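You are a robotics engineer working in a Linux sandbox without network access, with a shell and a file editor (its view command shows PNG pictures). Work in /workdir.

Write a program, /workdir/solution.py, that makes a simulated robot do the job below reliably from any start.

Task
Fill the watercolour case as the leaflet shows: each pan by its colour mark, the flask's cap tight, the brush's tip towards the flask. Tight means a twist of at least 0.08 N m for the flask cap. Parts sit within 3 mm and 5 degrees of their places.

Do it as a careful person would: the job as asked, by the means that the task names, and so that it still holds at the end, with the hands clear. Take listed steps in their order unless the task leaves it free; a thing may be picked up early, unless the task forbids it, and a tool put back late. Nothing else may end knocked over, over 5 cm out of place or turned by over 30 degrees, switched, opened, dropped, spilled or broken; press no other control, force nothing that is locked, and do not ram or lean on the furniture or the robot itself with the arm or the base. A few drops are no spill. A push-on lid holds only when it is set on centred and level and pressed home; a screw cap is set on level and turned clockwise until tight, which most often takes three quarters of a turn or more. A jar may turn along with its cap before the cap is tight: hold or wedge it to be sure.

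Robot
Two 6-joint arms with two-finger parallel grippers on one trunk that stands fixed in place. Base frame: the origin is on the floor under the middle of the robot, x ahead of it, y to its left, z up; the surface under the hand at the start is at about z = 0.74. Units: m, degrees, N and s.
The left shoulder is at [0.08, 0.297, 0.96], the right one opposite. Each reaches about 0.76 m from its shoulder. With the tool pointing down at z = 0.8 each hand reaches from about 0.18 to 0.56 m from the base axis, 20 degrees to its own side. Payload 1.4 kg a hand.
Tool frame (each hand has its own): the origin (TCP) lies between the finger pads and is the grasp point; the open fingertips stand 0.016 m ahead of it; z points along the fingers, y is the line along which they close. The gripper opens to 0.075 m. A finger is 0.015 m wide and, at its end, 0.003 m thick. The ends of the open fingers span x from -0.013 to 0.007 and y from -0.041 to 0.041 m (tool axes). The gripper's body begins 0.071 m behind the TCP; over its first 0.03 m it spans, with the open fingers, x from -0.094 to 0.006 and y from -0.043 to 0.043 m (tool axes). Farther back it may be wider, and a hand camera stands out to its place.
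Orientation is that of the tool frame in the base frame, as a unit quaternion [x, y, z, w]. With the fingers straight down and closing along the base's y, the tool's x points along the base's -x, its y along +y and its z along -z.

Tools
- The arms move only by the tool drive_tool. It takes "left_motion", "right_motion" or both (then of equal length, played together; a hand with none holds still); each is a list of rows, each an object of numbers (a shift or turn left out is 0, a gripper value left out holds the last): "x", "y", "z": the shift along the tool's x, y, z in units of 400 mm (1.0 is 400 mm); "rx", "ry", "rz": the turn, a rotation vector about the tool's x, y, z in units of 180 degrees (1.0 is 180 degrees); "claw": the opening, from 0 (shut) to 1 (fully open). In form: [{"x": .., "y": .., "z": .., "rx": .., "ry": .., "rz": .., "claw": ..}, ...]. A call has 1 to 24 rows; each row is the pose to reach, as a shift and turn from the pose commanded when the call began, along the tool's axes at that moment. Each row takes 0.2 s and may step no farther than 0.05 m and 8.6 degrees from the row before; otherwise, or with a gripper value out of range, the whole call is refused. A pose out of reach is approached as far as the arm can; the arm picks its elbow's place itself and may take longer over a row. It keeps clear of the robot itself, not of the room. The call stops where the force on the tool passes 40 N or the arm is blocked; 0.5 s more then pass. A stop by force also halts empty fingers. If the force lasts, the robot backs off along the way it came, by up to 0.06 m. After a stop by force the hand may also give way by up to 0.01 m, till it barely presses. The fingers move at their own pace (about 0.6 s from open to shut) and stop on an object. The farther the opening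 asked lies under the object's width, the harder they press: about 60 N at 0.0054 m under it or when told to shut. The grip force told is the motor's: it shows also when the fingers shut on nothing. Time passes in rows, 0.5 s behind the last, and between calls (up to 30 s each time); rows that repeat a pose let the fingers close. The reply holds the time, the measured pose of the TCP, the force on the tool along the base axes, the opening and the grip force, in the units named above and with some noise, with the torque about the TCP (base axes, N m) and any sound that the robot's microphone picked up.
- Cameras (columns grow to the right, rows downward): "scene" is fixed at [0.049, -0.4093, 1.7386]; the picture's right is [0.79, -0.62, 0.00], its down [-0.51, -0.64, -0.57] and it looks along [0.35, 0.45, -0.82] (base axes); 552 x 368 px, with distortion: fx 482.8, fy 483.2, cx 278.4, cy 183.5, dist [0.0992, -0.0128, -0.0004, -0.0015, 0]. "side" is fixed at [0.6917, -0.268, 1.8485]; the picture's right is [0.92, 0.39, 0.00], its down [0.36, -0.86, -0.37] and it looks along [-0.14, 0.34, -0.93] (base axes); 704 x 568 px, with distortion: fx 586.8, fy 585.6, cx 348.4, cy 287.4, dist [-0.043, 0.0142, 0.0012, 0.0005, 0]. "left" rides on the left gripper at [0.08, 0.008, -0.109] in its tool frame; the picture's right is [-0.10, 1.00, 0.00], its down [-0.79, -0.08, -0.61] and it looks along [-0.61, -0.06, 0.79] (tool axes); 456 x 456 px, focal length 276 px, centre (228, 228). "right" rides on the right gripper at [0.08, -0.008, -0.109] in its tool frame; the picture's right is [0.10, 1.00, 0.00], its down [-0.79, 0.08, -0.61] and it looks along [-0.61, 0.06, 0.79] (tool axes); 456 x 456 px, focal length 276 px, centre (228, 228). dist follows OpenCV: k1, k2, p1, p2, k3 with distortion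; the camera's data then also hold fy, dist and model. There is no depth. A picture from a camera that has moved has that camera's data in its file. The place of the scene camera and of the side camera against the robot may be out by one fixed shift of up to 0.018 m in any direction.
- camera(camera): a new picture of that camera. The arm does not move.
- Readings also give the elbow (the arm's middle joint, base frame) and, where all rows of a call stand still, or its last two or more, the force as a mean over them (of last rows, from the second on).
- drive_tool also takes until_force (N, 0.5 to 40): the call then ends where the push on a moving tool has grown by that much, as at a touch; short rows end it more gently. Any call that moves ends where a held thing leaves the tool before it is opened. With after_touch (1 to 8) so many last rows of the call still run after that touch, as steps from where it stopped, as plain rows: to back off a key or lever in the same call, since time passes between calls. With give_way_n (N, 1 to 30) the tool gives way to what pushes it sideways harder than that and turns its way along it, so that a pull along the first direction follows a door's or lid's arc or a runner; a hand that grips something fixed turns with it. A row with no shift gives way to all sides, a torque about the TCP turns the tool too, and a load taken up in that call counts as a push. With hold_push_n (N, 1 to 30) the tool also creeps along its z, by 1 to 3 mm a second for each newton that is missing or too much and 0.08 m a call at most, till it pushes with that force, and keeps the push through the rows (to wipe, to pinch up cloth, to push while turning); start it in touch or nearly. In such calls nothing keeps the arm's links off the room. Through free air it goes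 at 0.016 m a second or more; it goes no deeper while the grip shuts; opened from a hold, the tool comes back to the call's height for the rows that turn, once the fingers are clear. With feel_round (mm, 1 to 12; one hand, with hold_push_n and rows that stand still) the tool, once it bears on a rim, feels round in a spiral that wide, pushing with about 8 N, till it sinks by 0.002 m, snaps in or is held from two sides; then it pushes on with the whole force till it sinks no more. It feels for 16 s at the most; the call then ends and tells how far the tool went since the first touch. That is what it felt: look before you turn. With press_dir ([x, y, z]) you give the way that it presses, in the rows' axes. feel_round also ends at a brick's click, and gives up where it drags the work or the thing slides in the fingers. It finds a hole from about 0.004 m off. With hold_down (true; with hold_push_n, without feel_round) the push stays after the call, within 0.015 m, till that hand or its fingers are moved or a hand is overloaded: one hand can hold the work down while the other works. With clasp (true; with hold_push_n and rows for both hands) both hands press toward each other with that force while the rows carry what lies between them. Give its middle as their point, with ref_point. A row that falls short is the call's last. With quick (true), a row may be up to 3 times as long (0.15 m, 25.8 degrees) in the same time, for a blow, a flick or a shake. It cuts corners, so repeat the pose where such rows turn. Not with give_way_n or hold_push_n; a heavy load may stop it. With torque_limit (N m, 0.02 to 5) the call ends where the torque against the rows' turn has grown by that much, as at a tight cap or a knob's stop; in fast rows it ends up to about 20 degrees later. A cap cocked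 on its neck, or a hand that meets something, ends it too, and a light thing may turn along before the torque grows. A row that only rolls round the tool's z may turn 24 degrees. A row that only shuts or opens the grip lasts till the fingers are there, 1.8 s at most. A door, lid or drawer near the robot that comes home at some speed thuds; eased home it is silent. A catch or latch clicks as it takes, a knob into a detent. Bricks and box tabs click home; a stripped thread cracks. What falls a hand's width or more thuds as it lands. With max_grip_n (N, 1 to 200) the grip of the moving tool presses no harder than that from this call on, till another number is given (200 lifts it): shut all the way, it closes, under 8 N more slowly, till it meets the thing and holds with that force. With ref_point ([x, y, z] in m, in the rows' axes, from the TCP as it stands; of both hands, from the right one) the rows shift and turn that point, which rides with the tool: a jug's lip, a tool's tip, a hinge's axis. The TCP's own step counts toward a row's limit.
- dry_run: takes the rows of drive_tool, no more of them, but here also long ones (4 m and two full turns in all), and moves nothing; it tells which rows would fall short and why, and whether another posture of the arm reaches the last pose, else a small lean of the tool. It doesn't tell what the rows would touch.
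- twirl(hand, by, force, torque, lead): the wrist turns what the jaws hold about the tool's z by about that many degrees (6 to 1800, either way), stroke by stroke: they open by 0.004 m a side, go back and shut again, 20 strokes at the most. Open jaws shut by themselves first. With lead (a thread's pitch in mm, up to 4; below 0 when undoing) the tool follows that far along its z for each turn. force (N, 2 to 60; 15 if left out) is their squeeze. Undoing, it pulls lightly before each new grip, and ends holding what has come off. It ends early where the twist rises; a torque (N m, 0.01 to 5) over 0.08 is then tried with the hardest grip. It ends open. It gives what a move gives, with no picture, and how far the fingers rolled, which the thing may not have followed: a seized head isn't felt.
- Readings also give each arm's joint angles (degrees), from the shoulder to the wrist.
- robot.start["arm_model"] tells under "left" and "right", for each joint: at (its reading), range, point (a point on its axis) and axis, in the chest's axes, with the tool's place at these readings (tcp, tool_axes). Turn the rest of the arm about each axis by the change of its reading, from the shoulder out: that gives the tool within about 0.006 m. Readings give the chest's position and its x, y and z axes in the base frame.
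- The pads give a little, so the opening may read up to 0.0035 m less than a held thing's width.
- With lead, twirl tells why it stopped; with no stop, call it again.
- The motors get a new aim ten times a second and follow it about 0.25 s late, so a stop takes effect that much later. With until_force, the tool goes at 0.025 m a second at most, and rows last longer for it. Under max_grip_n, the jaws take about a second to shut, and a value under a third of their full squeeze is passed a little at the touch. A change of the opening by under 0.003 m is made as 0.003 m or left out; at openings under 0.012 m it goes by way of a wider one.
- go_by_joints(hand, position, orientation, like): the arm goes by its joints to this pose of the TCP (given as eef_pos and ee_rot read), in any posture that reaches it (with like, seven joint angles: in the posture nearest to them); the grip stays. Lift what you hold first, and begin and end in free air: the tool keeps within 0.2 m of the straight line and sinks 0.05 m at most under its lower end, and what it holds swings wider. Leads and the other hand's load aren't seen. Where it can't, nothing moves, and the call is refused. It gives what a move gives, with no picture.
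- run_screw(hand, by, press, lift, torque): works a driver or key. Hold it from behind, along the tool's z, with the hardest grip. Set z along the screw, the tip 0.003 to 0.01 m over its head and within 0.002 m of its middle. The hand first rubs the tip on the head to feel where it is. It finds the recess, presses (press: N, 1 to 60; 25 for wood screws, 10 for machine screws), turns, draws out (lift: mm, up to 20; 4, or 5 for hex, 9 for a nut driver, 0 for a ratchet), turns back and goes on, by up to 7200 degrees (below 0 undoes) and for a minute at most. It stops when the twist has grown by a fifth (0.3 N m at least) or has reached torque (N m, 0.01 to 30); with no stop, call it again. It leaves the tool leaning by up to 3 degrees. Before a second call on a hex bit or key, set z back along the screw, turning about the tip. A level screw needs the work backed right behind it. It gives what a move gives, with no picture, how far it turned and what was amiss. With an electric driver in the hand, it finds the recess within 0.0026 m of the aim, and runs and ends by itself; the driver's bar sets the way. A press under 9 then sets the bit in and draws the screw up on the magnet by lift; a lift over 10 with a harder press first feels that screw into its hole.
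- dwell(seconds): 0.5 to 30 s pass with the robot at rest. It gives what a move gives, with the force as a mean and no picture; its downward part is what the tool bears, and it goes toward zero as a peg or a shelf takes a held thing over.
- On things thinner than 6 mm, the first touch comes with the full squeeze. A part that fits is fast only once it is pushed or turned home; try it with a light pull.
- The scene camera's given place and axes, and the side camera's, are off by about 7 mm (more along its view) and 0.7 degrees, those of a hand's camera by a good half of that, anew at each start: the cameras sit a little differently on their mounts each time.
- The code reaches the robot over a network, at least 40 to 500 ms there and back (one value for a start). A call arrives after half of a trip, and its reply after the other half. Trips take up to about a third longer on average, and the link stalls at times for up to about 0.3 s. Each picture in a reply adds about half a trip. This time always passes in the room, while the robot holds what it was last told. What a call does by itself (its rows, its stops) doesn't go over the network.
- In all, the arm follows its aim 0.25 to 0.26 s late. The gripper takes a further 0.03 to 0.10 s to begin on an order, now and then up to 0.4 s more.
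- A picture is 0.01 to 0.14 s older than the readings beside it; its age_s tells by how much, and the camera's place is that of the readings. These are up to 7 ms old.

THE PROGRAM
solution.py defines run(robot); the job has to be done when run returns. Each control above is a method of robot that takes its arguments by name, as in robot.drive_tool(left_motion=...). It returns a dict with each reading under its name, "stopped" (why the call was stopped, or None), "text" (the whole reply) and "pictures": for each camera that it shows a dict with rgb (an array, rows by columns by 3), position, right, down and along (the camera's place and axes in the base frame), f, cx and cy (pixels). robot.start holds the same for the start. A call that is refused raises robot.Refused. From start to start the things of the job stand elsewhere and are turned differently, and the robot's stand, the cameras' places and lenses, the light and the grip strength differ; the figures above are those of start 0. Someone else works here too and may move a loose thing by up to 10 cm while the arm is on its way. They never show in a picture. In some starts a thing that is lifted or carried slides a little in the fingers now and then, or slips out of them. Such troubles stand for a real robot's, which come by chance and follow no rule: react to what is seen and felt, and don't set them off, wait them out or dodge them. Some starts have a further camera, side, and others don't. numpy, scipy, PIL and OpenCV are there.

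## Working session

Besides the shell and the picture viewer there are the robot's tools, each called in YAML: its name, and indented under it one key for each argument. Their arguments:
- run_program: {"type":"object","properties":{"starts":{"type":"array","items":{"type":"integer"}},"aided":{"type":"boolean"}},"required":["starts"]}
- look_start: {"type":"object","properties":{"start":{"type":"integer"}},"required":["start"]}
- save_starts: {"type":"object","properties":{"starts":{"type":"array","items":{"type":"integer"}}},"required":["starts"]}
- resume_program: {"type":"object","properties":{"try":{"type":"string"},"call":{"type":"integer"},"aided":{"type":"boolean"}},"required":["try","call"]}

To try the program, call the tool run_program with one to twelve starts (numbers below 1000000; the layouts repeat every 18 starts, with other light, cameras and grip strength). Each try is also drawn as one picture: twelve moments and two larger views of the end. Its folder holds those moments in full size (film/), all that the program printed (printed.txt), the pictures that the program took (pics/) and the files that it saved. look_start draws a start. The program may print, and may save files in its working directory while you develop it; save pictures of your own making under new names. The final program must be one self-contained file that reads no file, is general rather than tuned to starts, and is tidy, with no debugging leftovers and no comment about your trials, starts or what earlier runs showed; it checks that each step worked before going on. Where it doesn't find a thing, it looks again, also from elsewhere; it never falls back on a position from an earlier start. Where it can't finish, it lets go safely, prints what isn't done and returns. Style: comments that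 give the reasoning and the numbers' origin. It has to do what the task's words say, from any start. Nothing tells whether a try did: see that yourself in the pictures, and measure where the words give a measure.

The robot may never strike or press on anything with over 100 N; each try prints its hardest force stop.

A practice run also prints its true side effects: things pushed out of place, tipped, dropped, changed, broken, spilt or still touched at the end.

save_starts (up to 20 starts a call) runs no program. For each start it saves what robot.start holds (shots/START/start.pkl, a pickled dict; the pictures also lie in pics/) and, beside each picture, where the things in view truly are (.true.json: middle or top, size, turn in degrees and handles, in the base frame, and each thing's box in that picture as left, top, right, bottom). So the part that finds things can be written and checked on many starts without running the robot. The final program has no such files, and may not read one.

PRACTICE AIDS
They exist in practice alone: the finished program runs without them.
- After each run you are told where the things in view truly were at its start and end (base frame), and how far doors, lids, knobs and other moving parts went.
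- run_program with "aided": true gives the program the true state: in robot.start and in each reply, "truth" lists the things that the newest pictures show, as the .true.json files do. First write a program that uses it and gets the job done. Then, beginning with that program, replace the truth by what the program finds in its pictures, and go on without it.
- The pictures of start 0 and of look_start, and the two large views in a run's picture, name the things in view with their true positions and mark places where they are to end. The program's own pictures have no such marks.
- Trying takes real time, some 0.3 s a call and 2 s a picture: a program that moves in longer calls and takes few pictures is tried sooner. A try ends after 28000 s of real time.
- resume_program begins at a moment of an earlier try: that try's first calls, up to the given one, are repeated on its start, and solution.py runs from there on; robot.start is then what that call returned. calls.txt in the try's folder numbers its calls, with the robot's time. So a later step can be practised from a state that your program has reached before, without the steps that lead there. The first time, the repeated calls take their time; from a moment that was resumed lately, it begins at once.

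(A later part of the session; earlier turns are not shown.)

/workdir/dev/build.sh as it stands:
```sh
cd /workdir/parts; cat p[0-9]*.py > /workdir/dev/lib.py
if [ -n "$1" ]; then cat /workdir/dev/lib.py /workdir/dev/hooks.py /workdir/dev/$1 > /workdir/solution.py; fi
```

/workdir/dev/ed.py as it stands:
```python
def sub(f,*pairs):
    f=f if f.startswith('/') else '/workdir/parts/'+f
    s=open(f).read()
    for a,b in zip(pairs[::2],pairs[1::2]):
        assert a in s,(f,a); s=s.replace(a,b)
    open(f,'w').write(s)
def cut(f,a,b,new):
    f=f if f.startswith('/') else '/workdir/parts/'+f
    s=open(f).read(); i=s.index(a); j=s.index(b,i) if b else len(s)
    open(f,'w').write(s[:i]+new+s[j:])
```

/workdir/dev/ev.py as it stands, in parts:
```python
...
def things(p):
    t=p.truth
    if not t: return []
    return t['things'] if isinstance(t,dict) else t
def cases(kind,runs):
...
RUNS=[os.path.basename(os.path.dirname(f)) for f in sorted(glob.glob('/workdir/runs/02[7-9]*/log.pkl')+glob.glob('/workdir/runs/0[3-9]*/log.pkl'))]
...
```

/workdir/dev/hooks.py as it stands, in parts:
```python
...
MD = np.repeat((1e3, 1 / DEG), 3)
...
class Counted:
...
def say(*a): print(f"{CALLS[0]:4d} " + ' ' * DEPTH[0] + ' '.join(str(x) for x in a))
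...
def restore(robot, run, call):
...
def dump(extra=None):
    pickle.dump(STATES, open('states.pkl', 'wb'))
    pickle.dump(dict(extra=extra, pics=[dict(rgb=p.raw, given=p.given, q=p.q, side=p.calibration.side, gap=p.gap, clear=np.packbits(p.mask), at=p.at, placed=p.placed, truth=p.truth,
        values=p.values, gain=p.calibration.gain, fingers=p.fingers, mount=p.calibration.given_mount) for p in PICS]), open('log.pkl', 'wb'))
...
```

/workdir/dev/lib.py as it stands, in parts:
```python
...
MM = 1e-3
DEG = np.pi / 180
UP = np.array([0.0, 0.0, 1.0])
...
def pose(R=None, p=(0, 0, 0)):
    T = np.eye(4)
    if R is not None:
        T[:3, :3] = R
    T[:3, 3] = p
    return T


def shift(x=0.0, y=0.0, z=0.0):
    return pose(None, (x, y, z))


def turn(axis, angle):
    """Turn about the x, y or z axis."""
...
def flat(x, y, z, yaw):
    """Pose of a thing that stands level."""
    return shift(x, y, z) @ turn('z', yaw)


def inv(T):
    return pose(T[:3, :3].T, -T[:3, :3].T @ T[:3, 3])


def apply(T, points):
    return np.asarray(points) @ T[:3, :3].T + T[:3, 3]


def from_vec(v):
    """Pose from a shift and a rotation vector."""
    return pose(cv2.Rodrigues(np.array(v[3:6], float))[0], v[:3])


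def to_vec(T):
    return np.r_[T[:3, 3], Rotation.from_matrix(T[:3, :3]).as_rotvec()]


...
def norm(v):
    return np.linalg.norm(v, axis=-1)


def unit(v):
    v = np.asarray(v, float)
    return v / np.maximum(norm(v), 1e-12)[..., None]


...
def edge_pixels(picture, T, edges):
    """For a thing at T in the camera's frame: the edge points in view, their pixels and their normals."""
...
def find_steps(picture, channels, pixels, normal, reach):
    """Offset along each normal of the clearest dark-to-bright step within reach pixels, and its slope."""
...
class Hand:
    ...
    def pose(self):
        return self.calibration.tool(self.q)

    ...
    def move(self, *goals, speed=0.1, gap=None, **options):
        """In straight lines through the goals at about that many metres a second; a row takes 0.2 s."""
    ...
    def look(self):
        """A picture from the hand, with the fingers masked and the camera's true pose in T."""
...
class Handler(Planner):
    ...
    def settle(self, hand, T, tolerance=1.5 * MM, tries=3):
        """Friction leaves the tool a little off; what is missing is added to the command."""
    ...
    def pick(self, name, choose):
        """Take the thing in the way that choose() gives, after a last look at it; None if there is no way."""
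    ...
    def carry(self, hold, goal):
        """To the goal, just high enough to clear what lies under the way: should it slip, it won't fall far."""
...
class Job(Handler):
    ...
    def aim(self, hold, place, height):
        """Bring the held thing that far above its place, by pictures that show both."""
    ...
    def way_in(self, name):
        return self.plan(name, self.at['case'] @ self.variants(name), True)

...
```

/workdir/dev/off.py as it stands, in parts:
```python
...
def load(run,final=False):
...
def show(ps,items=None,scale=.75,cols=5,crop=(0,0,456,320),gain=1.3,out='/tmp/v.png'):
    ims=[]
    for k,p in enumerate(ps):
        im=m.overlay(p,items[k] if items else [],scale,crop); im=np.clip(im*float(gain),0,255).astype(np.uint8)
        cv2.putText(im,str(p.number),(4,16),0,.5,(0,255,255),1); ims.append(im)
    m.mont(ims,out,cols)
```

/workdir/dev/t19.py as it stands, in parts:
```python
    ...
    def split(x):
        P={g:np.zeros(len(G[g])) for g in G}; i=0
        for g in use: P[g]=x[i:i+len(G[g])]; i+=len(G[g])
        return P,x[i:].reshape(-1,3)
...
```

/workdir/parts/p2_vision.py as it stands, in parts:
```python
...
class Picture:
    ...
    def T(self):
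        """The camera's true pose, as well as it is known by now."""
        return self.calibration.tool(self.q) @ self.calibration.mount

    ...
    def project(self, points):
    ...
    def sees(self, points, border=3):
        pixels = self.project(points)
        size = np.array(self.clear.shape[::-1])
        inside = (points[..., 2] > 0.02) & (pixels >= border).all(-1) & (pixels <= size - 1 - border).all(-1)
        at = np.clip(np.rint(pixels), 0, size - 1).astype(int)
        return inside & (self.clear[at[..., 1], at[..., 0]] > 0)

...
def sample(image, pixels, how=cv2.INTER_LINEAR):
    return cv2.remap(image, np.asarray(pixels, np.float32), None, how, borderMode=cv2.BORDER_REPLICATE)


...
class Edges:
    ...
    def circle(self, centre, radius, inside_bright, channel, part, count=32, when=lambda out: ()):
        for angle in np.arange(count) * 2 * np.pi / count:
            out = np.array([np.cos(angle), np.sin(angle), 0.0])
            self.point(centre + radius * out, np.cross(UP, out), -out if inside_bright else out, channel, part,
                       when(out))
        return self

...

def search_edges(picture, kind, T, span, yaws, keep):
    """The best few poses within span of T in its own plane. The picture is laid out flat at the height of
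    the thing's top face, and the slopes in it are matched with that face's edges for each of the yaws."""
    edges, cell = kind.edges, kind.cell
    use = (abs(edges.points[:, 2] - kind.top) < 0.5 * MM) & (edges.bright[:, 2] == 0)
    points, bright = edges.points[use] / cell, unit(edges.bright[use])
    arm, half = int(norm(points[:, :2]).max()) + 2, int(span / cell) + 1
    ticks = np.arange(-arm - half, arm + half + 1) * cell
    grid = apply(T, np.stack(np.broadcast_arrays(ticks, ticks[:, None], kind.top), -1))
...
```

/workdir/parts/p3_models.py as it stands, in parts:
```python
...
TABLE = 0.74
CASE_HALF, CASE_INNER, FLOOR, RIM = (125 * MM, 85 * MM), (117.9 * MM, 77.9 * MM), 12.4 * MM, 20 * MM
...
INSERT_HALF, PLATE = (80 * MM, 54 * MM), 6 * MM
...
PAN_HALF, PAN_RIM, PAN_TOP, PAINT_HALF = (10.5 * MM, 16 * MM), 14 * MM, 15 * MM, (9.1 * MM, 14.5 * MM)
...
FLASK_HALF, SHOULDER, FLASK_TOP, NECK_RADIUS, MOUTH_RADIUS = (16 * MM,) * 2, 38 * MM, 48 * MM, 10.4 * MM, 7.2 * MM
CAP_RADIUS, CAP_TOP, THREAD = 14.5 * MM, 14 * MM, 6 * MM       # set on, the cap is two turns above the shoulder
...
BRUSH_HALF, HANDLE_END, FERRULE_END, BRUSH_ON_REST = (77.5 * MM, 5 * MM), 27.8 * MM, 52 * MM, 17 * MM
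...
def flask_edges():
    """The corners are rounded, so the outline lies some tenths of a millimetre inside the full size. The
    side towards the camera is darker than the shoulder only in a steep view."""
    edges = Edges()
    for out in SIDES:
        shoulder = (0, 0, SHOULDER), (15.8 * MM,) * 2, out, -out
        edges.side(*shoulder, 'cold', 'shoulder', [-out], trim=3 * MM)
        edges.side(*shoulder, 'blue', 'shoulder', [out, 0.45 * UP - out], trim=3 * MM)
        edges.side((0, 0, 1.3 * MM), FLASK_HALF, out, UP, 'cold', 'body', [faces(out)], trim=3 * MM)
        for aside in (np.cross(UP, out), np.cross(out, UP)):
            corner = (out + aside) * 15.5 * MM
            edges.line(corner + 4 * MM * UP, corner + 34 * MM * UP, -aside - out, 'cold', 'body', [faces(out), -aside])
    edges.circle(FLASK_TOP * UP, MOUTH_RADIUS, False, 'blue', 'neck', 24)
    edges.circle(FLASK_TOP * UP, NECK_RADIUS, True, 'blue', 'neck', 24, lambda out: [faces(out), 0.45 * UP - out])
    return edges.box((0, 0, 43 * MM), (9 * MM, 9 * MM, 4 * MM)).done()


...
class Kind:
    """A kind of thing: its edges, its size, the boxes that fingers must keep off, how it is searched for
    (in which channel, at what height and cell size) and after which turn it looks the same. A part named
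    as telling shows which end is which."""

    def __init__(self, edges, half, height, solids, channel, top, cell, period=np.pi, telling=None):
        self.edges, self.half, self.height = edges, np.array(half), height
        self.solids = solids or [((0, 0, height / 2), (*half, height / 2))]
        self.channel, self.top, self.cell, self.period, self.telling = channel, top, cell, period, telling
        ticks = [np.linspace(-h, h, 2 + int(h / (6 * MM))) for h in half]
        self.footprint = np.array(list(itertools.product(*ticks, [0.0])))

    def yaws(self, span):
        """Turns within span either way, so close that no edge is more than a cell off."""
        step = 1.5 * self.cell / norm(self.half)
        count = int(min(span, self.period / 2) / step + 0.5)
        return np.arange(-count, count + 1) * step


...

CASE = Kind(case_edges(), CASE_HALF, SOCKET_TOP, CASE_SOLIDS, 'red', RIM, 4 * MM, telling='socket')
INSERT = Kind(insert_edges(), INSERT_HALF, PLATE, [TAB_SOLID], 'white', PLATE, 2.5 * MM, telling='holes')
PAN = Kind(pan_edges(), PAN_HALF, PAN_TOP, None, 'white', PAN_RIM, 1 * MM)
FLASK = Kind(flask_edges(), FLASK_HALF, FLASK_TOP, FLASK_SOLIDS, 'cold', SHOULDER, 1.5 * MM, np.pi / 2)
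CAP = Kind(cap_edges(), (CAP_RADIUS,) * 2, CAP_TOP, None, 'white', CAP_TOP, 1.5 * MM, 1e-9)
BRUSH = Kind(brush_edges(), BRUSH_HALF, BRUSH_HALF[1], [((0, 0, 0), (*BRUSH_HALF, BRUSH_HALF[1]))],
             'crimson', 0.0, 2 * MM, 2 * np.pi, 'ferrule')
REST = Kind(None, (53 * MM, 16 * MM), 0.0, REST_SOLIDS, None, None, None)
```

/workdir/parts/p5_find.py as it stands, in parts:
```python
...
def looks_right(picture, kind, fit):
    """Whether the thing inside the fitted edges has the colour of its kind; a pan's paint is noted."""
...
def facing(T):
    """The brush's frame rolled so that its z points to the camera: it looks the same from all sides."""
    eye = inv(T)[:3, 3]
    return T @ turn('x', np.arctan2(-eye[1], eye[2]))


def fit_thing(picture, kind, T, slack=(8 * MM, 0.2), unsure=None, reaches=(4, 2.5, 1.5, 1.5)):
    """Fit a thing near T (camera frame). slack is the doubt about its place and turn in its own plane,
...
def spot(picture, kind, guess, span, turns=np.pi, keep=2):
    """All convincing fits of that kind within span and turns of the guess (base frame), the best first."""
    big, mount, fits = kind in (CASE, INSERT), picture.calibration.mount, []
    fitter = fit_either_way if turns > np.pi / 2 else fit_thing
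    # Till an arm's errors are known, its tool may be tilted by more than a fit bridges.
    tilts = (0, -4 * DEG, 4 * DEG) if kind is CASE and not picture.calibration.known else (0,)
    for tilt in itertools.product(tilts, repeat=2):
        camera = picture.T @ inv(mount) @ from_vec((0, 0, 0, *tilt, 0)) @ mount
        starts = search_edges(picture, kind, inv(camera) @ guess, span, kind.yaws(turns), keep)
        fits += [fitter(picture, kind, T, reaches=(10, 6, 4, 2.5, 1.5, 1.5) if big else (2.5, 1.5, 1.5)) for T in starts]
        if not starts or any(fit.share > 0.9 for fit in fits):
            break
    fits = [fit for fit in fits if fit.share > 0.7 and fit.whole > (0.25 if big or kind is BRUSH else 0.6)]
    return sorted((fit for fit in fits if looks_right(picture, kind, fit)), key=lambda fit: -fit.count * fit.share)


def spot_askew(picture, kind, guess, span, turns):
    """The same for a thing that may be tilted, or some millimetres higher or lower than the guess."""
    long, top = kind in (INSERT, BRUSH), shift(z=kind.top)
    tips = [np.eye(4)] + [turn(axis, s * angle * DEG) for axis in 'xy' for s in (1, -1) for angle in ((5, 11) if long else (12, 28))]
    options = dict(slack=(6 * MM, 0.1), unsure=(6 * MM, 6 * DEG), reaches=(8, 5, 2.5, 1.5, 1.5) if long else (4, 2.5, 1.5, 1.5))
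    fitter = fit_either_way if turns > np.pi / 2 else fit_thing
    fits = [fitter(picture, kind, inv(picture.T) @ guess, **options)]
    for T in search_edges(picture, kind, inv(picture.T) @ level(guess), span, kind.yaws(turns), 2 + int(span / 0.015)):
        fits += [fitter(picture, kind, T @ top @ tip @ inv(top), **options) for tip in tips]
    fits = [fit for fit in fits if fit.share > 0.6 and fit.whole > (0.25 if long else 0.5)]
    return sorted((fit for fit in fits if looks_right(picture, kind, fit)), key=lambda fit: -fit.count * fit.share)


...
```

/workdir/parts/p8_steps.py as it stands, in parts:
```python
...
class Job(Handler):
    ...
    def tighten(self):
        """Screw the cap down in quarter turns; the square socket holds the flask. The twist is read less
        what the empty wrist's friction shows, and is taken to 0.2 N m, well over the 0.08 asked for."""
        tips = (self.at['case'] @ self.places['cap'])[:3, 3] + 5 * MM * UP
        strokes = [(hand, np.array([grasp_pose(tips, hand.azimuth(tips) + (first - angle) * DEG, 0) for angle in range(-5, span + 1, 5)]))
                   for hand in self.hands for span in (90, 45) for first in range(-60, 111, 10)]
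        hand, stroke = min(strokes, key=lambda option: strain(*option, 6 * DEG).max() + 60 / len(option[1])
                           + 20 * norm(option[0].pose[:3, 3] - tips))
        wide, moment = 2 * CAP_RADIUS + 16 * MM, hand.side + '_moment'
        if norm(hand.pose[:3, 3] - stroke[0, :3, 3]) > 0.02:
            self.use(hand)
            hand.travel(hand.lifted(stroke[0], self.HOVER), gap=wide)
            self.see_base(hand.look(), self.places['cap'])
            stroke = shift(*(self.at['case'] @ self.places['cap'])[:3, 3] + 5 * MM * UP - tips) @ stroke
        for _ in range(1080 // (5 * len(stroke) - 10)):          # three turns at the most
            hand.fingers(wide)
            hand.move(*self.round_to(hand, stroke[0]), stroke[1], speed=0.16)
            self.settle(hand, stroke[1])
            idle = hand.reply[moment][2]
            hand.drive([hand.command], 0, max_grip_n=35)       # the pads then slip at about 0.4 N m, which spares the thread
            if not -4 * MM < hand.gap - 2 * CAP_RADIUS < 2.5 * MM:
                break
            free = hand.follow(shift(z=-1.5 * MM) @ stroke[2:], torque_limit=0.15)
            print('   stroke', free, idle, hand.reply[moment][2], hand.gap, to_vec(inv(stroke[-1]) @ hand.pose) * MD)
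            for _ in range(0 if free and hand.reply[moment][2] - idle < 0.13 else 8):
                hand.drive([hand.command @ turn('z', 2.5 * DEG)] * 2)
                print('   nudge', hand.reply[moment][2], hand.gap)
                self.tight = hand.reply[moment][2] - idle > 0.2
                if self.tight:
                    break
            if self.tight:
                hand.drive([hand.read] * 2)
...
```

View /tmp/v.png

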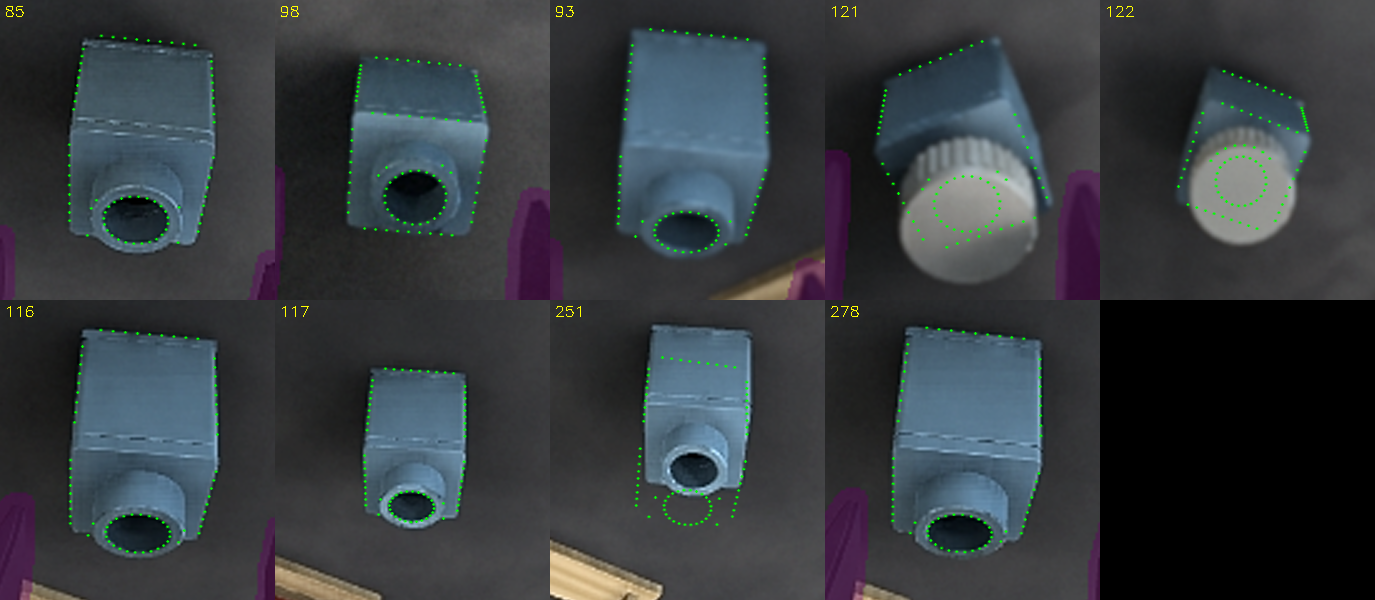

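```bash
cd /workdir/dev; python3 - <<'E'
from ed import *
cut('p2_vision.py','def search_edges',None,'''def slope_spectra(picture, channel, grid, size):
    """The picture laid out flat on this grid of points, as the spectra of its slopes and of where it is seen."""
    seen = cv2.erode(picture.sees(grid).astype(np.float32), np.ones((3, 3)))
    pixels_per_cell = norm(grid[0, 1] - grid[0, 0]) * picture.focal[0] / np.median(grid[seen > 0, 2] if seen.any() else 1)
    view = sample(cv2.GaussianBlur(picture.channel(channel), (0, 0), max(0.3, 0.4 * pixels_per_cell)), picture.project(grid))
    view = cv2.GaussianBlur(view, (0, 0), 0.7)
    slope = np.dstack([cv2.Sobel(view, cv2.CV_32F, 1, 0), cv2.Sobel(view, cv2.CV_32F, 0, 1)]) / 8
    # Slopes saturate at a few times the pictures' grain, so that the light hardly matters; a point that
    # is in view and finds no slope counts against the pose.
    field = np.dstack([slope / (norm(slope)[..., None] + 4.0), np.full_like(seen, -0.2)]) * seen[..., None]
    return [cv2.dft(np.pad(layer, (0, size - len(grid)))) for layer in cv2.split(field)]


def search_edges(picture, kind, T, span, yaws, keep):
    """The best few poses within span of T in its own plane. The picture is laid out flat at the height of
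    each of the thing's top faces, and the slopes in it are matched with that face's edges for each yaw."""
    edges, cell = kind.edges, kind.cell
    arm, half = int(norm(edges.points[:, :2]).max() / cell) + 2, int(span / cell) + 1
    ticks = np.arange(-arm - half, arm + half + 1) * cell
    size, scores = cv2.getOptimalDFTSize(len(ticks)), np.zeros((len(yaws), 2 * half + 1, 2 * half + 1), np.float32)
    for top, channel in kind.tops.items():
        use = (abs(edges.points[:, 2] - top) < 0.5 * MM) & (edges.bright[:, 2] == 0)
        points, bright = edges.points[use] / cell, unit(edges.bright[use])
        spectra = slope_spectra(picture, channel, apply(T, np.stack(np.broadcast_arrays(ticks, ticks[:, None], top), -1)), size)
        for yaw, score in zip(yaws, scores):
            R = turn('z', yaw)[:2, :2]
            at, weight = points[:, :2] @ R.T + arm, np.insert(bright[:, :2] @ R.T, 2, 1.0, 1) / len(points)
            stencil = np.zeros((3, size, size), np.float32)
            for corner in itertools.product((0, 1), repeat=2):
                cells = np.floor(at).astype(int) + corner
                np.add.at(stencil, (slice(None), cells[:, 1], cells[:, 0]), weight.T * np.prod(1 - abs(at - cells), 1))
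            product = sum(cv2.mulSpectrums(a, cv2.dft(b), 0, conjB=True) for a, b in zip(spectra, stencil))
            score += cv2.idft(product, flags=cv2.DFT_SCALE | cv2.DFT_REAL_OUTPUT)[:len(score), :len(score)]
    score, best_yaw, found = scores.max(0), scores.argmax(0), []
    while len(found) < keep and score.max() > 0.08:
        row, column = np.unravel_index(score.argmax(), score.shape)
        found.append(T @ flat((column - half) * cell, (row - half) * cell, 0, yaws[best_yaw[row, column]]))
        cv2.circle(score, (int(column), int(row)), int(10 * MM / cell), 0, -1)
    return found
''')
sub('p3_models.py',"solids, channel, top, cell, period=np.pi","solids, tops, cell, period=np.pi",
"self.channel, self.top, self.cell, self.period, self.telling = channel, top, cell, period, telling","self.tops, self.cell, self.period, self.telling = tops, cell, period, telling",
"(in which channel, at what height and cell size)","(the height and channel of each top face, and the cell size)",
"'red', RIM, 4","{RIM: 'red'}, 4","'white', PLATE, 2.5","{PLATE: 'white'}, 2.5","'white', PAN_RIM, 1","{PAN_RIM: 'white'}, 1",
"'cold', SHOULDER, 1.5","{SHOULDER: 'cold', FLASK_TOP: 'blue'}, 1.5","'white', CAP_TOP, 1.5","{CAP_TOP: 'white'}, 1.5","'crimson', 0.0, 2 * MM","{0.0: 'crimson'}, 2 * MM",
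"REST_SOLIDS, None, None, None)","REST_SOLIDS, None, None)")
sub('p5_find.py',"shift(z=kind.top)","shift(z=min(kind.tops))")
sub('p8_steps.py', """            if not -4 * MM < hand.gap - 2 * CAP_RADIUS < 2.5 * MM:
                break
""", """            if not -4 * MM < hand.gap - 2 * CAP_RADIUS < 2.5 * MM:
                stroke = shift(z=-1 * MM) @ stroke
                continue
""", "[:3, 3] + 5 * MM * UP\n", "[:3, 3] + 4 * MM * UP\n", "[:3, 3] + 5 * MM * UP - tips", "[:3, 3] + 4 * MM * UP - tips")
E
sh build.sh; python3 ev.py FLASK CAP PAN 2>&1 | cut -c1-120 | awk '/^miss/{printf "%s %s el%s d%s %s; ", substr($2,10),$3,$4,$5,$6; next} {print}'
python3 - <<'E'
from ev import *
sel=[];items=[]
ps,_=load('027_start101'); qs,_=load('027_start102'); rs,_=load('027_start110')
for p in [ps[96],ps[97],ps[98],ps[99],qs[139],rs[251]]:
    t=[x for x in things(p) if 'brush' in x['name']][0]; T=flat(*t['centre'][:2],TABLE+BRUSH_ON_REST,t['yaw']*DEG)
    fs=[fit_thing(p,BRUSH,inv(p.T)@T@shift(x,y),reaches=(5,2.5,1.5,1.5)) for x in (-.004,0,.004) for y in (-.004,0,.004)]
    f=max(fs,key=lambda f:f.count)
    print(p.calibration.side,p.number,f.count,round(f.share,2),round(f.whole,2),{str(k):tuple(map(int,v)) for k,v in f.parts.items()},looks_right(p,BRUSH,f),getattr(f,'colour',0))
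    sel.append(p); items.append([(BRUSH.edges,facing(f.T),(0,255,0))])
show(sel,items,scale=1,cols=3,gain=1.0)
E
```

```text
FLASK
103 97 el51 d0.19 False; 103 121 el65 d0.19 False; 103 122 el74 d0.25 False; 103 123 el69 d0.23 False; 110 116 el48 d0.19 False; 110 250 el51 d0.19 False; 110 251 el52 d0.26 True; 110 278 el47 d0.18 False; 110 323 el47 d0.18 False;   el 40-50 n=9 ok=0.67 share=0.88 p10=0.00 z=2.1+-0.5 yaw+-0.2
  el 50-60 n=15 ok=0.80 share=0.86 p10=0.30 z=2.0+-0.7 yaw+-0.5
  el 60-70 n=4 ok=0.50 share=0.45 p10=0.00 z=2.4+-0.4 yaw+-0.4
  el 70-90 n=1 ok=0.00 share=0.00 p10=0.00 z=nan+-nan yaw+-nan
CAP
  el 0-40 n=2 ok=1.00 share=0.99 p10=0.98 z=0.1+-0.4 yaw+-nan
  el 40-50 n=2 ok=1.00 share=0.99 p10=0.98 z=0.2+-0.2 yaw+-nan
  el 50-60 n=2 ok=1.00 share=0.86 p10=0.79 z=0.3+-0.4 yaw+-nan
  el 60-70 n=5 ok=1.00 share=0.90 p10=0.83 z=0.2+-0.3 yaw+-nan
PAN
  el 0-40 n=7 ok=1.00 share=1.00 p10=0.96 z=1.0+-1.7 yaw+-0.3
  el 40-50 n=12 ok=1.00 share=0.98 p10=0.92 z=0.9+-0.9 yaw+-0.4
  el 50-60 n=17 ok=1.00 share=0.99 p10=0.92 z=0.2+-1.1 yaw+-0.4
  el 60-70 n=29 ok=1.00 share=1.00 p10=0.97 z=0.3+-0.9 yaw+-0.4
right 96 60 0.83 0.83 {'end': (4, 4), 'ferrule': (15, 16), 'handle': (41, 52)} True [110.34  47.16  42.98]
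right 97 72 1.0 1.0 {'end': (4, 4), 'ferrule': (16, 16), 'handle': (52, 52)} True [118.29  53.09  51.56]
right 98 44 0.98 0.61 {'end': (4, 4), 'ferrule': (16, 16), 'handle': (24, 25)} True [83.81 29.07 25.78]
right 99 29 1.0 0.4 {'ferrule': (13, 13), 'handle': (16, 16)} False [90.52 52.66 46.97]
right 139 44 0.98 0.61 {'ferrule': (16, 16), 'handle': (28, 29)} True [152.64  52.27  45.69]
right 251 0 0.0 0.0 {} False 0
```

View /tmp/v.png

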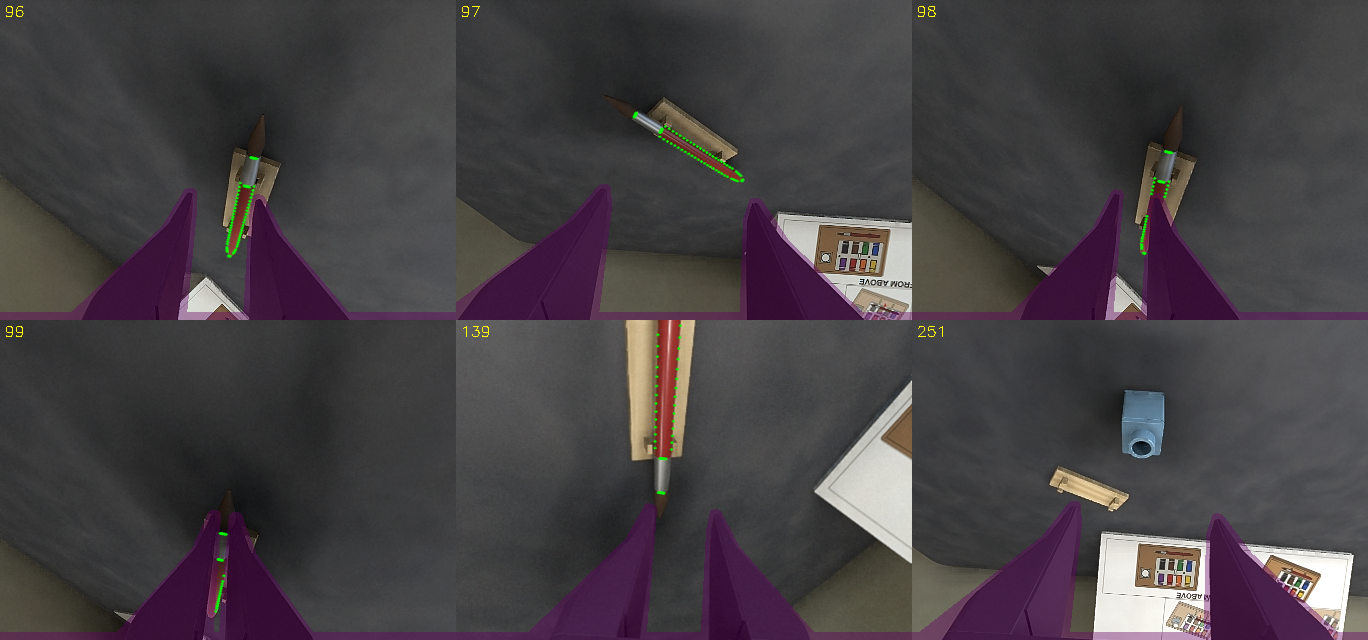

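```bash
cd /workdir/dev; python3 - <<'E'
from ed import *
sub('p2_vision.py',"- top) < 0.5 * MM","- top) < 0.4 * MM")
sub('p3_models.py',"{0.0: 'crimson'}","{0.0: 'crimson', 4.8 * MM: 'crimson'}")
sub('p5_find.py',"if big else (2.5, 1.5, 1.5))","if big else (4, 2.5, 1.5, 1.5))")
E
sh build.sh; python3 ev.py FLASK BRUSH CAP PAN 2>&1 | cut -c1-120 | awk '/^miss/{printf "%s %s el%s d%s %s; ", substr($2,10),$3,$4,$5,$6; next} {print}'
python3 - <<'E'
from ev import *
for r,p,T,C in list(cases(FLASK,RUNS))[::1]:
    if (r[-3:],p.number) not in [('103',97),('110',116),('110',250),('110',278),('110',323)]: continue
    for S in search_edges(p,FLASK,C,0.02,FLASK.yaws(12*DEG),3):
        f=fit_thing(p,FLASK,S,reaches=(4,2.5,1.5,1.5)); print(p.number,to_vec(inv(C)@S)*MD,to_vec(inv(C)@f.T)*MD,round(f.share,2))
E
```

```text
FLASK
103 121 el65 d0.19 False; 103 122 el74 d0.25 False; 103 123 el69 d0.23 False; 110 250 el51 d0.19 False; 110 251 el52 d0.26 True;   el 40-50 n=9 ok=1.00 share=0.99 p10=0.80 z=2.2+-0.9 yaw+-0.2
  el 50-60 n=15 ok=0.87 share=0.88 p10=0.76 z=2.2+-0.8 yaw+-0.4
  el 60-70 n=4 ok=0.50 share=0.47 p10=0.00 z=2.3+-0.4 yaw+-0.3
  el 70-90 n=1 ok=0.00 share=0.00 p10=0.00 z=nan+-nan yaw+-nan
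BRUSH
110 116 el27 d0.27 False; 110 118 el29 d0.27 False; 110 120 el29 d0.28 False; 110 122 el28 d0.27 False; 110 129 el28 d0.27 False; 110 142 el27 d0.27 False; 110 146 el27 d0.28 False; 110 152 el27 d0.28 False; 110 155 el29 d0.27 False; 110 185 el29 d0.28 False;   el 0-40 n=20 ok=0.50 share=0.42 p10=0.00 z=1.1+-1.2 yaw+-2.5
  el 40-50 n=1 ok=1.00 share=0.98 p10=0.98 z=0.6+-0.0 yaw+-0.0
  el 60-70 n=1 ok=1.00 share=1.00 p10=1.00 z=0.5+-0.0 yaw+-0.0
CAP
  el 0-40 n=2 ok=1.00 share=0.99 p10=0.98 z=0.3+-0.2 yaw+-nan
  el 40-50 n=2 ok=1.00 share=0.99 p10=0.98 z=0.2+-0.2 yaw+-nan
  el 50-60 n=2 ok=1.00 share=0.86 p10=0.79 z=0.4+-0.4 yaw+-nan
  el 60-70 n=5 ok=1.00 share=0.90 p10=0.84 z=0.1+-0.1 yaw+-nan
PAN
  el 0-40 n=7 ok=1.00 share=1.00 p10=0.94 z=1.0+-1.6 yaw+-0.3
  el 40-50 n=12 ok=1.00 share=0.97 p10=0.92 z=0.9+-0.9 yaw+-0.4
  el 50-60 n=17 ok=1.00 share=0.99 p10=0.92 z=0.2+-1.2 yaw+-0.4
  el 60-70 n=29 ok=1.00 share=1.00 p10=0.96 z=0.3+-0.9 yaw+-0.4
97 [-4.5 -4.5  0.   0.   0.   0. ] [-4.19 -4.51  1.45  0.06 -0.06  2.92] 0.49
97 [21.  -1.5  0.  -0.   0.   5.7] [19.13 -0.62  0.03 -0.   -0.   17.  ] 0.19
97 [12. -6.  0.  0.  0.  0.] [10.28 -4.5   0.21 -0.15  0.02  3.96] 0.19
116 [ 3.  -4.5  0.   0.   0.   0. ] [ 1.68 -4.86  2.53 -0.74  0.05 -0.36] 0.77
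116 [ 0.   21.    0.   -0.    0.   11.39] [-0.97 21.14 -0.66 -0.05  0.02 11.71] 0.27
250 [  1.5 -19.5   0.    0.    0.    0. ] [  2.56 -20.67   1.15  -0.01   0.63   0.44] 0.55
250 [ 3.   9.   0.  -0.  -0.  -5.7] [ 1.4  10.47  0.37 -0.02  0.11 -4.78] 0.23
250 [ 1.5 -1.5  0.   0.   0.   0. ] [ 0.48 -1.04  0.86  0.01  0.15 -3.73] 0.3
278 [ 1.5  0.  -0.  -0.   0.  -5.7] [ 0.62 -1.61  1.08  0.37  0.13  0.12] 0.81
278 [  3.    18.     0.     0.     0.   -11.39] [ 1.31 18.7   1.73 -0.08 -0.03 -4.27] 0.33
323 [ 3. -6.  0.  0.  0.  0.] [ 2.18 -4.86  2.37 -0.27 -0.01  1.22] 0.63
323 [ 0.  21.   0.   0.  -0.   5.7] [-0.11 18.04 -1.22  0.04 -0.04 11.3 ] 0.24
```

```bash
cd /workdir/dev; cat > t22.py <<'E'
from ev import *
e=FLASK.edges
grp=np.array([f"{p}/{c}/{'v' if abs(a[2])>.5 else 'h'}/{round(norm(x[:2])*1e3) if p=='neck' else ''}" for p,c,a,x in zip(e.parts,e.channels,e.along,e.points)])
acc={}
seen=set()
for r,p,T,C in cases(FLASK,RUNS):
    key=(r,tuple(np.round(C[:3,3]/0.01)))
    if key in seen: continue
    seen.add(key)
    fs=[fit_thing(p,FLASK,inv(p.T)@T@shift(x,y,.0005),unsure=(.2*MM,.3*DEG),reaches=(5,2.5,1.5,1.5)) for x in (-.004,0,.004) for y in (-.004,0,.004)]
    f=max(fs,key=lambda f:f.count)
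    if f.share<.6: continue
    i,px,n=edge_pixels(p,f.T,e); o,s=find_steps(p,e.channels[i],px,n,2.5)
    for g in set(grp[i]):
        k=(grp[i]==g); acc.setdefault(g,[]).append((np.median(o[k])*norm(f.T[:3,3])/276*1e3,np.median(s[k])))
for g,v in acc.items(): v=np.array(v); print(g,len(v),'offset to bright side mm',v[:,0].mean().round(2),v[:,0].std().round(2),'slope',np.percentile(v[:,1],[0,50]))
E
python3 t22.py
```

```text
shoulder/cold/h/ 22 offset to bright side mm -0.38 0.21 slope [10.9  15.26]
neck/blue/h/7 22 offset to bright side mm 0.06 0.18 slope [21.49 68.4 ]
neck/blue/h/10 22 offset to bright side mm -0.07 0.35 slope [11.68 40.01]
body/cold/v/ 22 offset to bright side mm -0.4 0.18 slope [ 5.14 17.26]
body/cold/h/ 22 offset to bright side mm 0.05 0.28 slope [ 4.64 14.06]
shoulder/blue/h/ 5 offset to bright side mm -0.5 0.42 slope [ 7.42 29.42]
```

```bash
cd /workdir/dev; python3 - <<'E'
from ed import *
sub('p3_models.py',"(15.8 * MM,) * 2, out, -out","FLASK_HALF, out, -out","(out + aside) * 15.5 * MM","(out + aside) * FLASK_HALF[0]",
'''"""The corners are rounded, so the outline lies some tenths of a millimetre inside the full size. The
    side towards the camera is darker than the shoulder only in a steep view."""''','''"""Mostly the outline: the side towards the camera is darker than the shoulder only in a steep view."""''')
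sub('p5_find.py',"reaches=(10, 6, 4, 2.5, 1.5, 1.5) if big else (4, 2.5, 1.5, 1.5))","reaches=reaches)",
"    # Till an arm's errors are known, its tool","    reaches = (10, 6, 4, 2.5, 1.5, 1.5)[0 if big else 3 if kind is PAN else 1:]       # a pan's edges lie close together\n    # Till an arm's errors are known, its tool")
E
sh build.sh; python3 ev.py FLASK BRUSH CAP 2>&1 | cut -c1-120 | awk '/^miss/{printf "%s %s el%s d%s %s; ", substr($2,10),$3,$4,$5,$6; next} {print}'
python3 - <<'E'
from ev import *
ps,_=load('027_start103'); qs,_=load('027_start102'); rs,_=load('027_start101')
sel=[rs[92],rs[93],qs[104],qs[105],qs[107],qs[109],ps[108],ps[109],ps[111],ps[112],ps[116],ps[118]]
for p in sel:
    print(p.number,[(x['name'][-5:],np.round(np.array(x['centre'])*1e3-(0,0,740)),x['tilt']) for x in things(p) if 'flask' in x['name']])
show(sel,None,scale=2,cols=4,crop=(150,120,330,290),gain=1.0)
E
```

```text
FLASK
102 78 el51 d0.22 False; 103 121 el65 d0.19 False; 103 122 el74 d0.25 False; 103 123 el69 d0.23 False; 110 250 el51 d0.19 False; 110 251 el52 d0.26 True;   el 40-50 n=9 ok=1.00 share=0.99 p10=0.97 z=0.9+-1.0 yaw+-0.2
  el 50-60 n=15 ok=0.80 share=0.95 p10=0.35 z=0.8+-0.8 yaw+-0.5
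  el 60-70 n=4 ok=0.50 share=0.46 p10=0.00 z=0.9+-0.5 yaw+-0.1
  el 70-90 n=1 ok=0.00 share=0.00 p10=0.00 z=nan+-nan yaw+-nan
BRUSH
110 116 el27 d0.27 False; 110 118 el29 d0.27 False; 110 120 el29 d0.28 False; 110 129 el28 d0.27 False; 110 142 el27 d0.27 False; 110 146 el27 d0.28 False; 110 152 el27 d0.28 False; 110 155 el29 d0.27 False; 110 185 el29 d0.28 False;   el 0-40 n=20 ok=0.55 share=0.84 p10=0.00 z=1.2+-1.1 yaw+-2.5
  el 40-50 n=1 ok=1.00 share=0.98 p10=0.98 z=0.6+-0.0 yaw+-0.0
  el 60-70 n=1 ok=1.00 share=1.00 p10=1.00 z=0.5+-0.0 yaw+-0.0
CAP
  el 0-40 n=2 ok=1.00 share=0.99 p10=0.98 z=0.4+-0.2 yaw+-nan
  el 40-50 n=2 ok=1.00 share=0.98 p10=0.98 z=0.2+-0.2 yaw+-nan
  el 50-60 n=2 ok=1.00 share=0.89 p10=0.85 z=0.4+-0.3 yaw+-nan
  el 60-70 n=5 ok=1.00 share=0.90 p10=0.82 z=0.1+-0.2 yaw+-nan
92 [('flask', array([285., -43.,  36.]), 0), ('k cap', array([285., -43.,  85.]), 1)]
93 [('flask', array([285., -42.,  41.]), 2), ('k cap', array([286., -42.,  68.]), 2)]
104 [('flask', array([453., -95.,  36.]), 0), ('k cap', array([454., -98.,  82.]), 1)]
105 [('flask', array([452., -95.,  36.]), 0), ('k cap', array([451., -95.,  72.]), 2)]
107 [('flask', array([451., -96.,  39.]), 0), ('k cap', array([451., -96.,  67.]), 0)]
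109 [('flask', array([453., -96.,  54.]), 0), ('k cap', array([453., -96.,  82.]), 0)]
108 [('flask', array([ 291., -108.,   36.]), 0), ('k cap', array([ 291., -110.,   83.]), 1)]
109 [('flask', array([ 291., -107.,   36.]), 0), ('k cap', array([ 289., -110.,   73.]), 1)]
111 [('flask', array([ 291., -108.,   36.]), 0), ('k cap', array([ 290., -107.,   74.]), 1)]
112 [('flask', array([ 291., -108.,   36.]), 0), ('k cap', array([ 290., -107.,   84.]), 1)]
116 [('flask', array([ 291., -108.,   36.]), 0), ('k cap', array([ 290., -108.,   73.]), 1)]
118 [('flask', array([ 291., -108.,   42.]), 0), ('k cap', array([ 291., -107.,   69.]), 0)]
```

View /tmp/v.png

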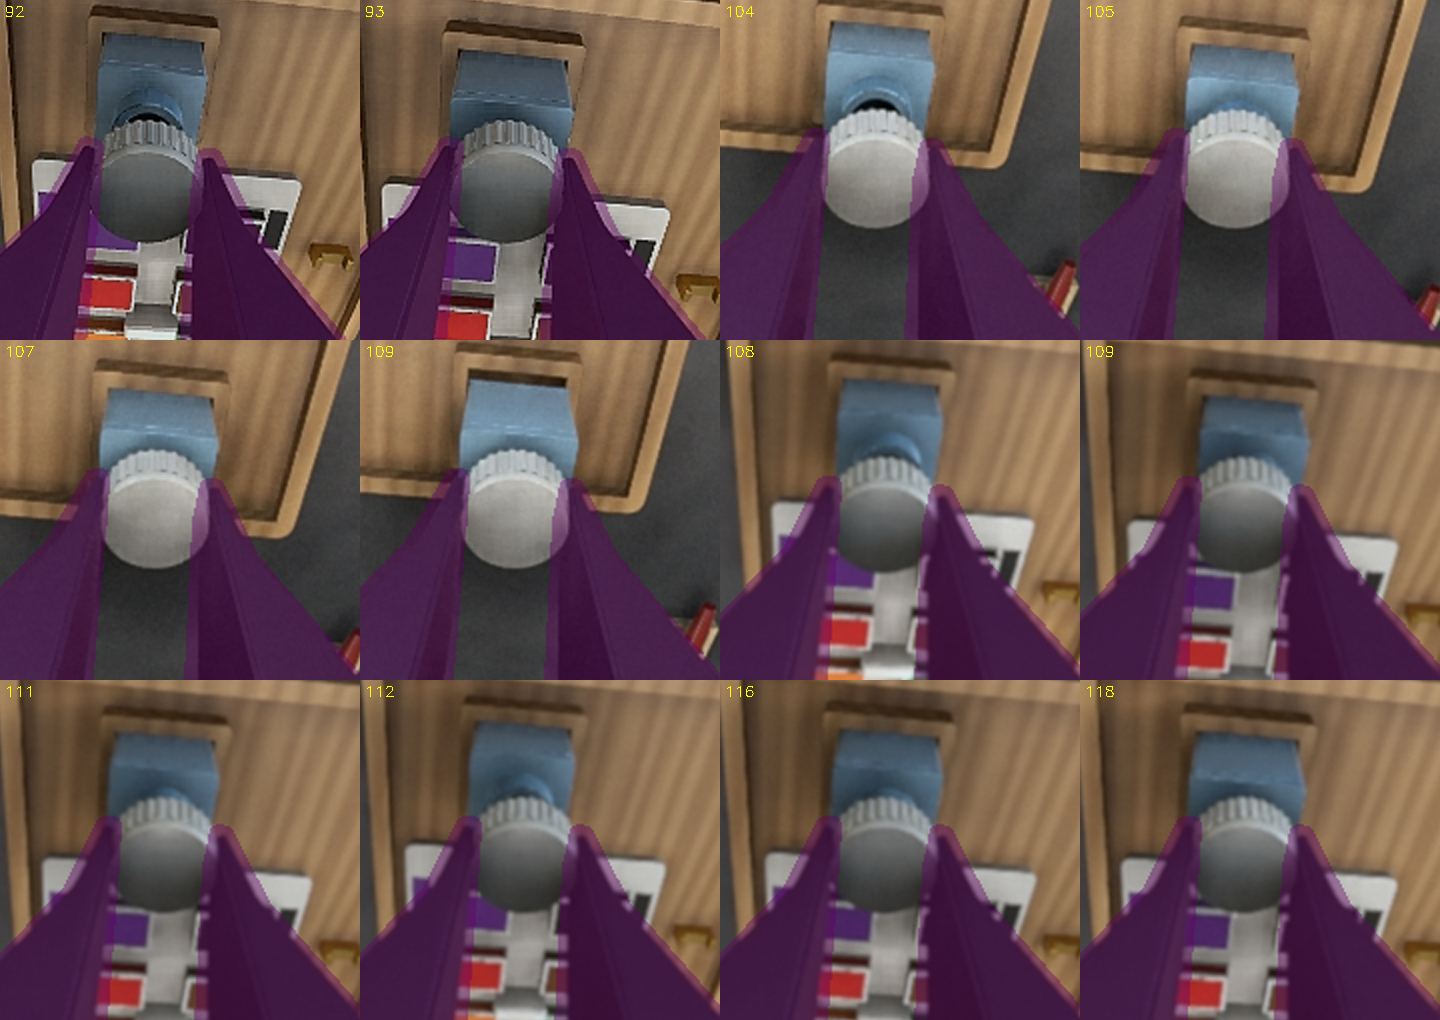

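```bash
cd /workdir/dev; cat > x10.py <<'E'
RUN, CALL = '027_start103', 396
def tr(hand):
    p = hand.look(); t = p.truth; t = t['things'] if isinstance(t, dict) else t
    f = [x for x in t if x['name'] == 'water flask'][0]; c = [x for x in t if x['name'] == 'flask cap'][0]
    return (np.array(c['centre']) - f['centre']) * 1e3, round(f['centre'][2] * 1e3 - 776), f['tilt'], c['tilt'], p.number
def trial(job, hold, goal, side, err, tilt, over, draw):
    hand = hold.hand
    neck = shift(z=job.ENTRY[CAP]) @ goal
    low = side * unit(hold.grasp[:3, 1] * (1, 1, 0)); aside = np.cross(UP, low)
    def held(out, up, tilt):
        return neck @ from_vec(np.r_[(out * low + err * aside + up * UP) * MM, tilt * DEG * aside]) @ hold.grasp
    hand.move(held(5, 5, 0), held(5, -3, 0), speed=0.03)
    ref = (hold.pose[2, 3] - neck[2, 3]) / MM
    hand.move(held(5, ref + 5, 0), held(4, ref + 5, tilt), held(4, ref + over, tilt), speed=0.04)
    job.settle(hand, held(4, ref + over, tilt), 1 * MM)
    a = to_vec(inv(held(4, ref + over, tilt)) @ hand.pose)[:3] * 1e3
    hand.move(held(-draw, ref + over, tilt), speed=0.02)
    t1 = tr(hand)
    hand.move(held(-draw, ref + over - 2, tilt / 2), held(-draw, ref - 3, 0), held(0, ref - 7, 0), speed=0.02)
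    z = (hold.pose[2, 3] - neck[2, 3]) / MM
    t2 = tr(hand)
    on = t2[0][2] < 29.5
    say('TRIAL', side, err, tilt, over, draw, 'ON' if on else 'off', f'ref {ref:.1f} dz {z - ref:.1f}', a, t1, t2)
    return on
def run(robot):
    robot = Counted(robot)
    try:
        job = restore(robot, RUN, CALL)
        hold = job.pick('cap', lambda: job.way_in('cap')); hand = hold.hand
        place = inv(job.at['case']) @ hold.goal; height = 28 * MM
        job.carry(hold, shift(z=height) @ hold.goal)
        for args in [(1, 0, 20, 1, 2.5), (-1, 0, 20, 1, 2.5), (1, 2, 20, 1, 2.5), (1, -2, 20, 1, 2.5), (-1, 2, 20, 1, 2.5), (-1, -2, 20, 1, 2.5)]:
            job.aim(hold, place, height); goal = job.at['case'] @ place
            on = trial(job, hold, goal, *args)
            if on:
                for angle in (20, 45, 80):
                    hand.move(shift(z=7 * MM) @ goal @ turn('z', angle * DEG) @ hold.grasp, speed=0.1)
                    hand.move(shift(z=14 * MM) @ goal @ turn('z', angle * DEG) @ hold.grasp, speed=0.02)
                    t = tr(hand); say('undo', angle, t)
                    if t[1] < 1 and t[0][2] > 31: break
                else: return
                hand.move(shift(z=height) @ goal @ turn('z', angle * DEG) @ hold.grasp, speed=0.05)
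            hand.move(shift(z=height) @ goal @ hold.grasp, speed=0.1)
    finally: dump()
E
sh build.sh x10.py
```

```text
(no output)
```

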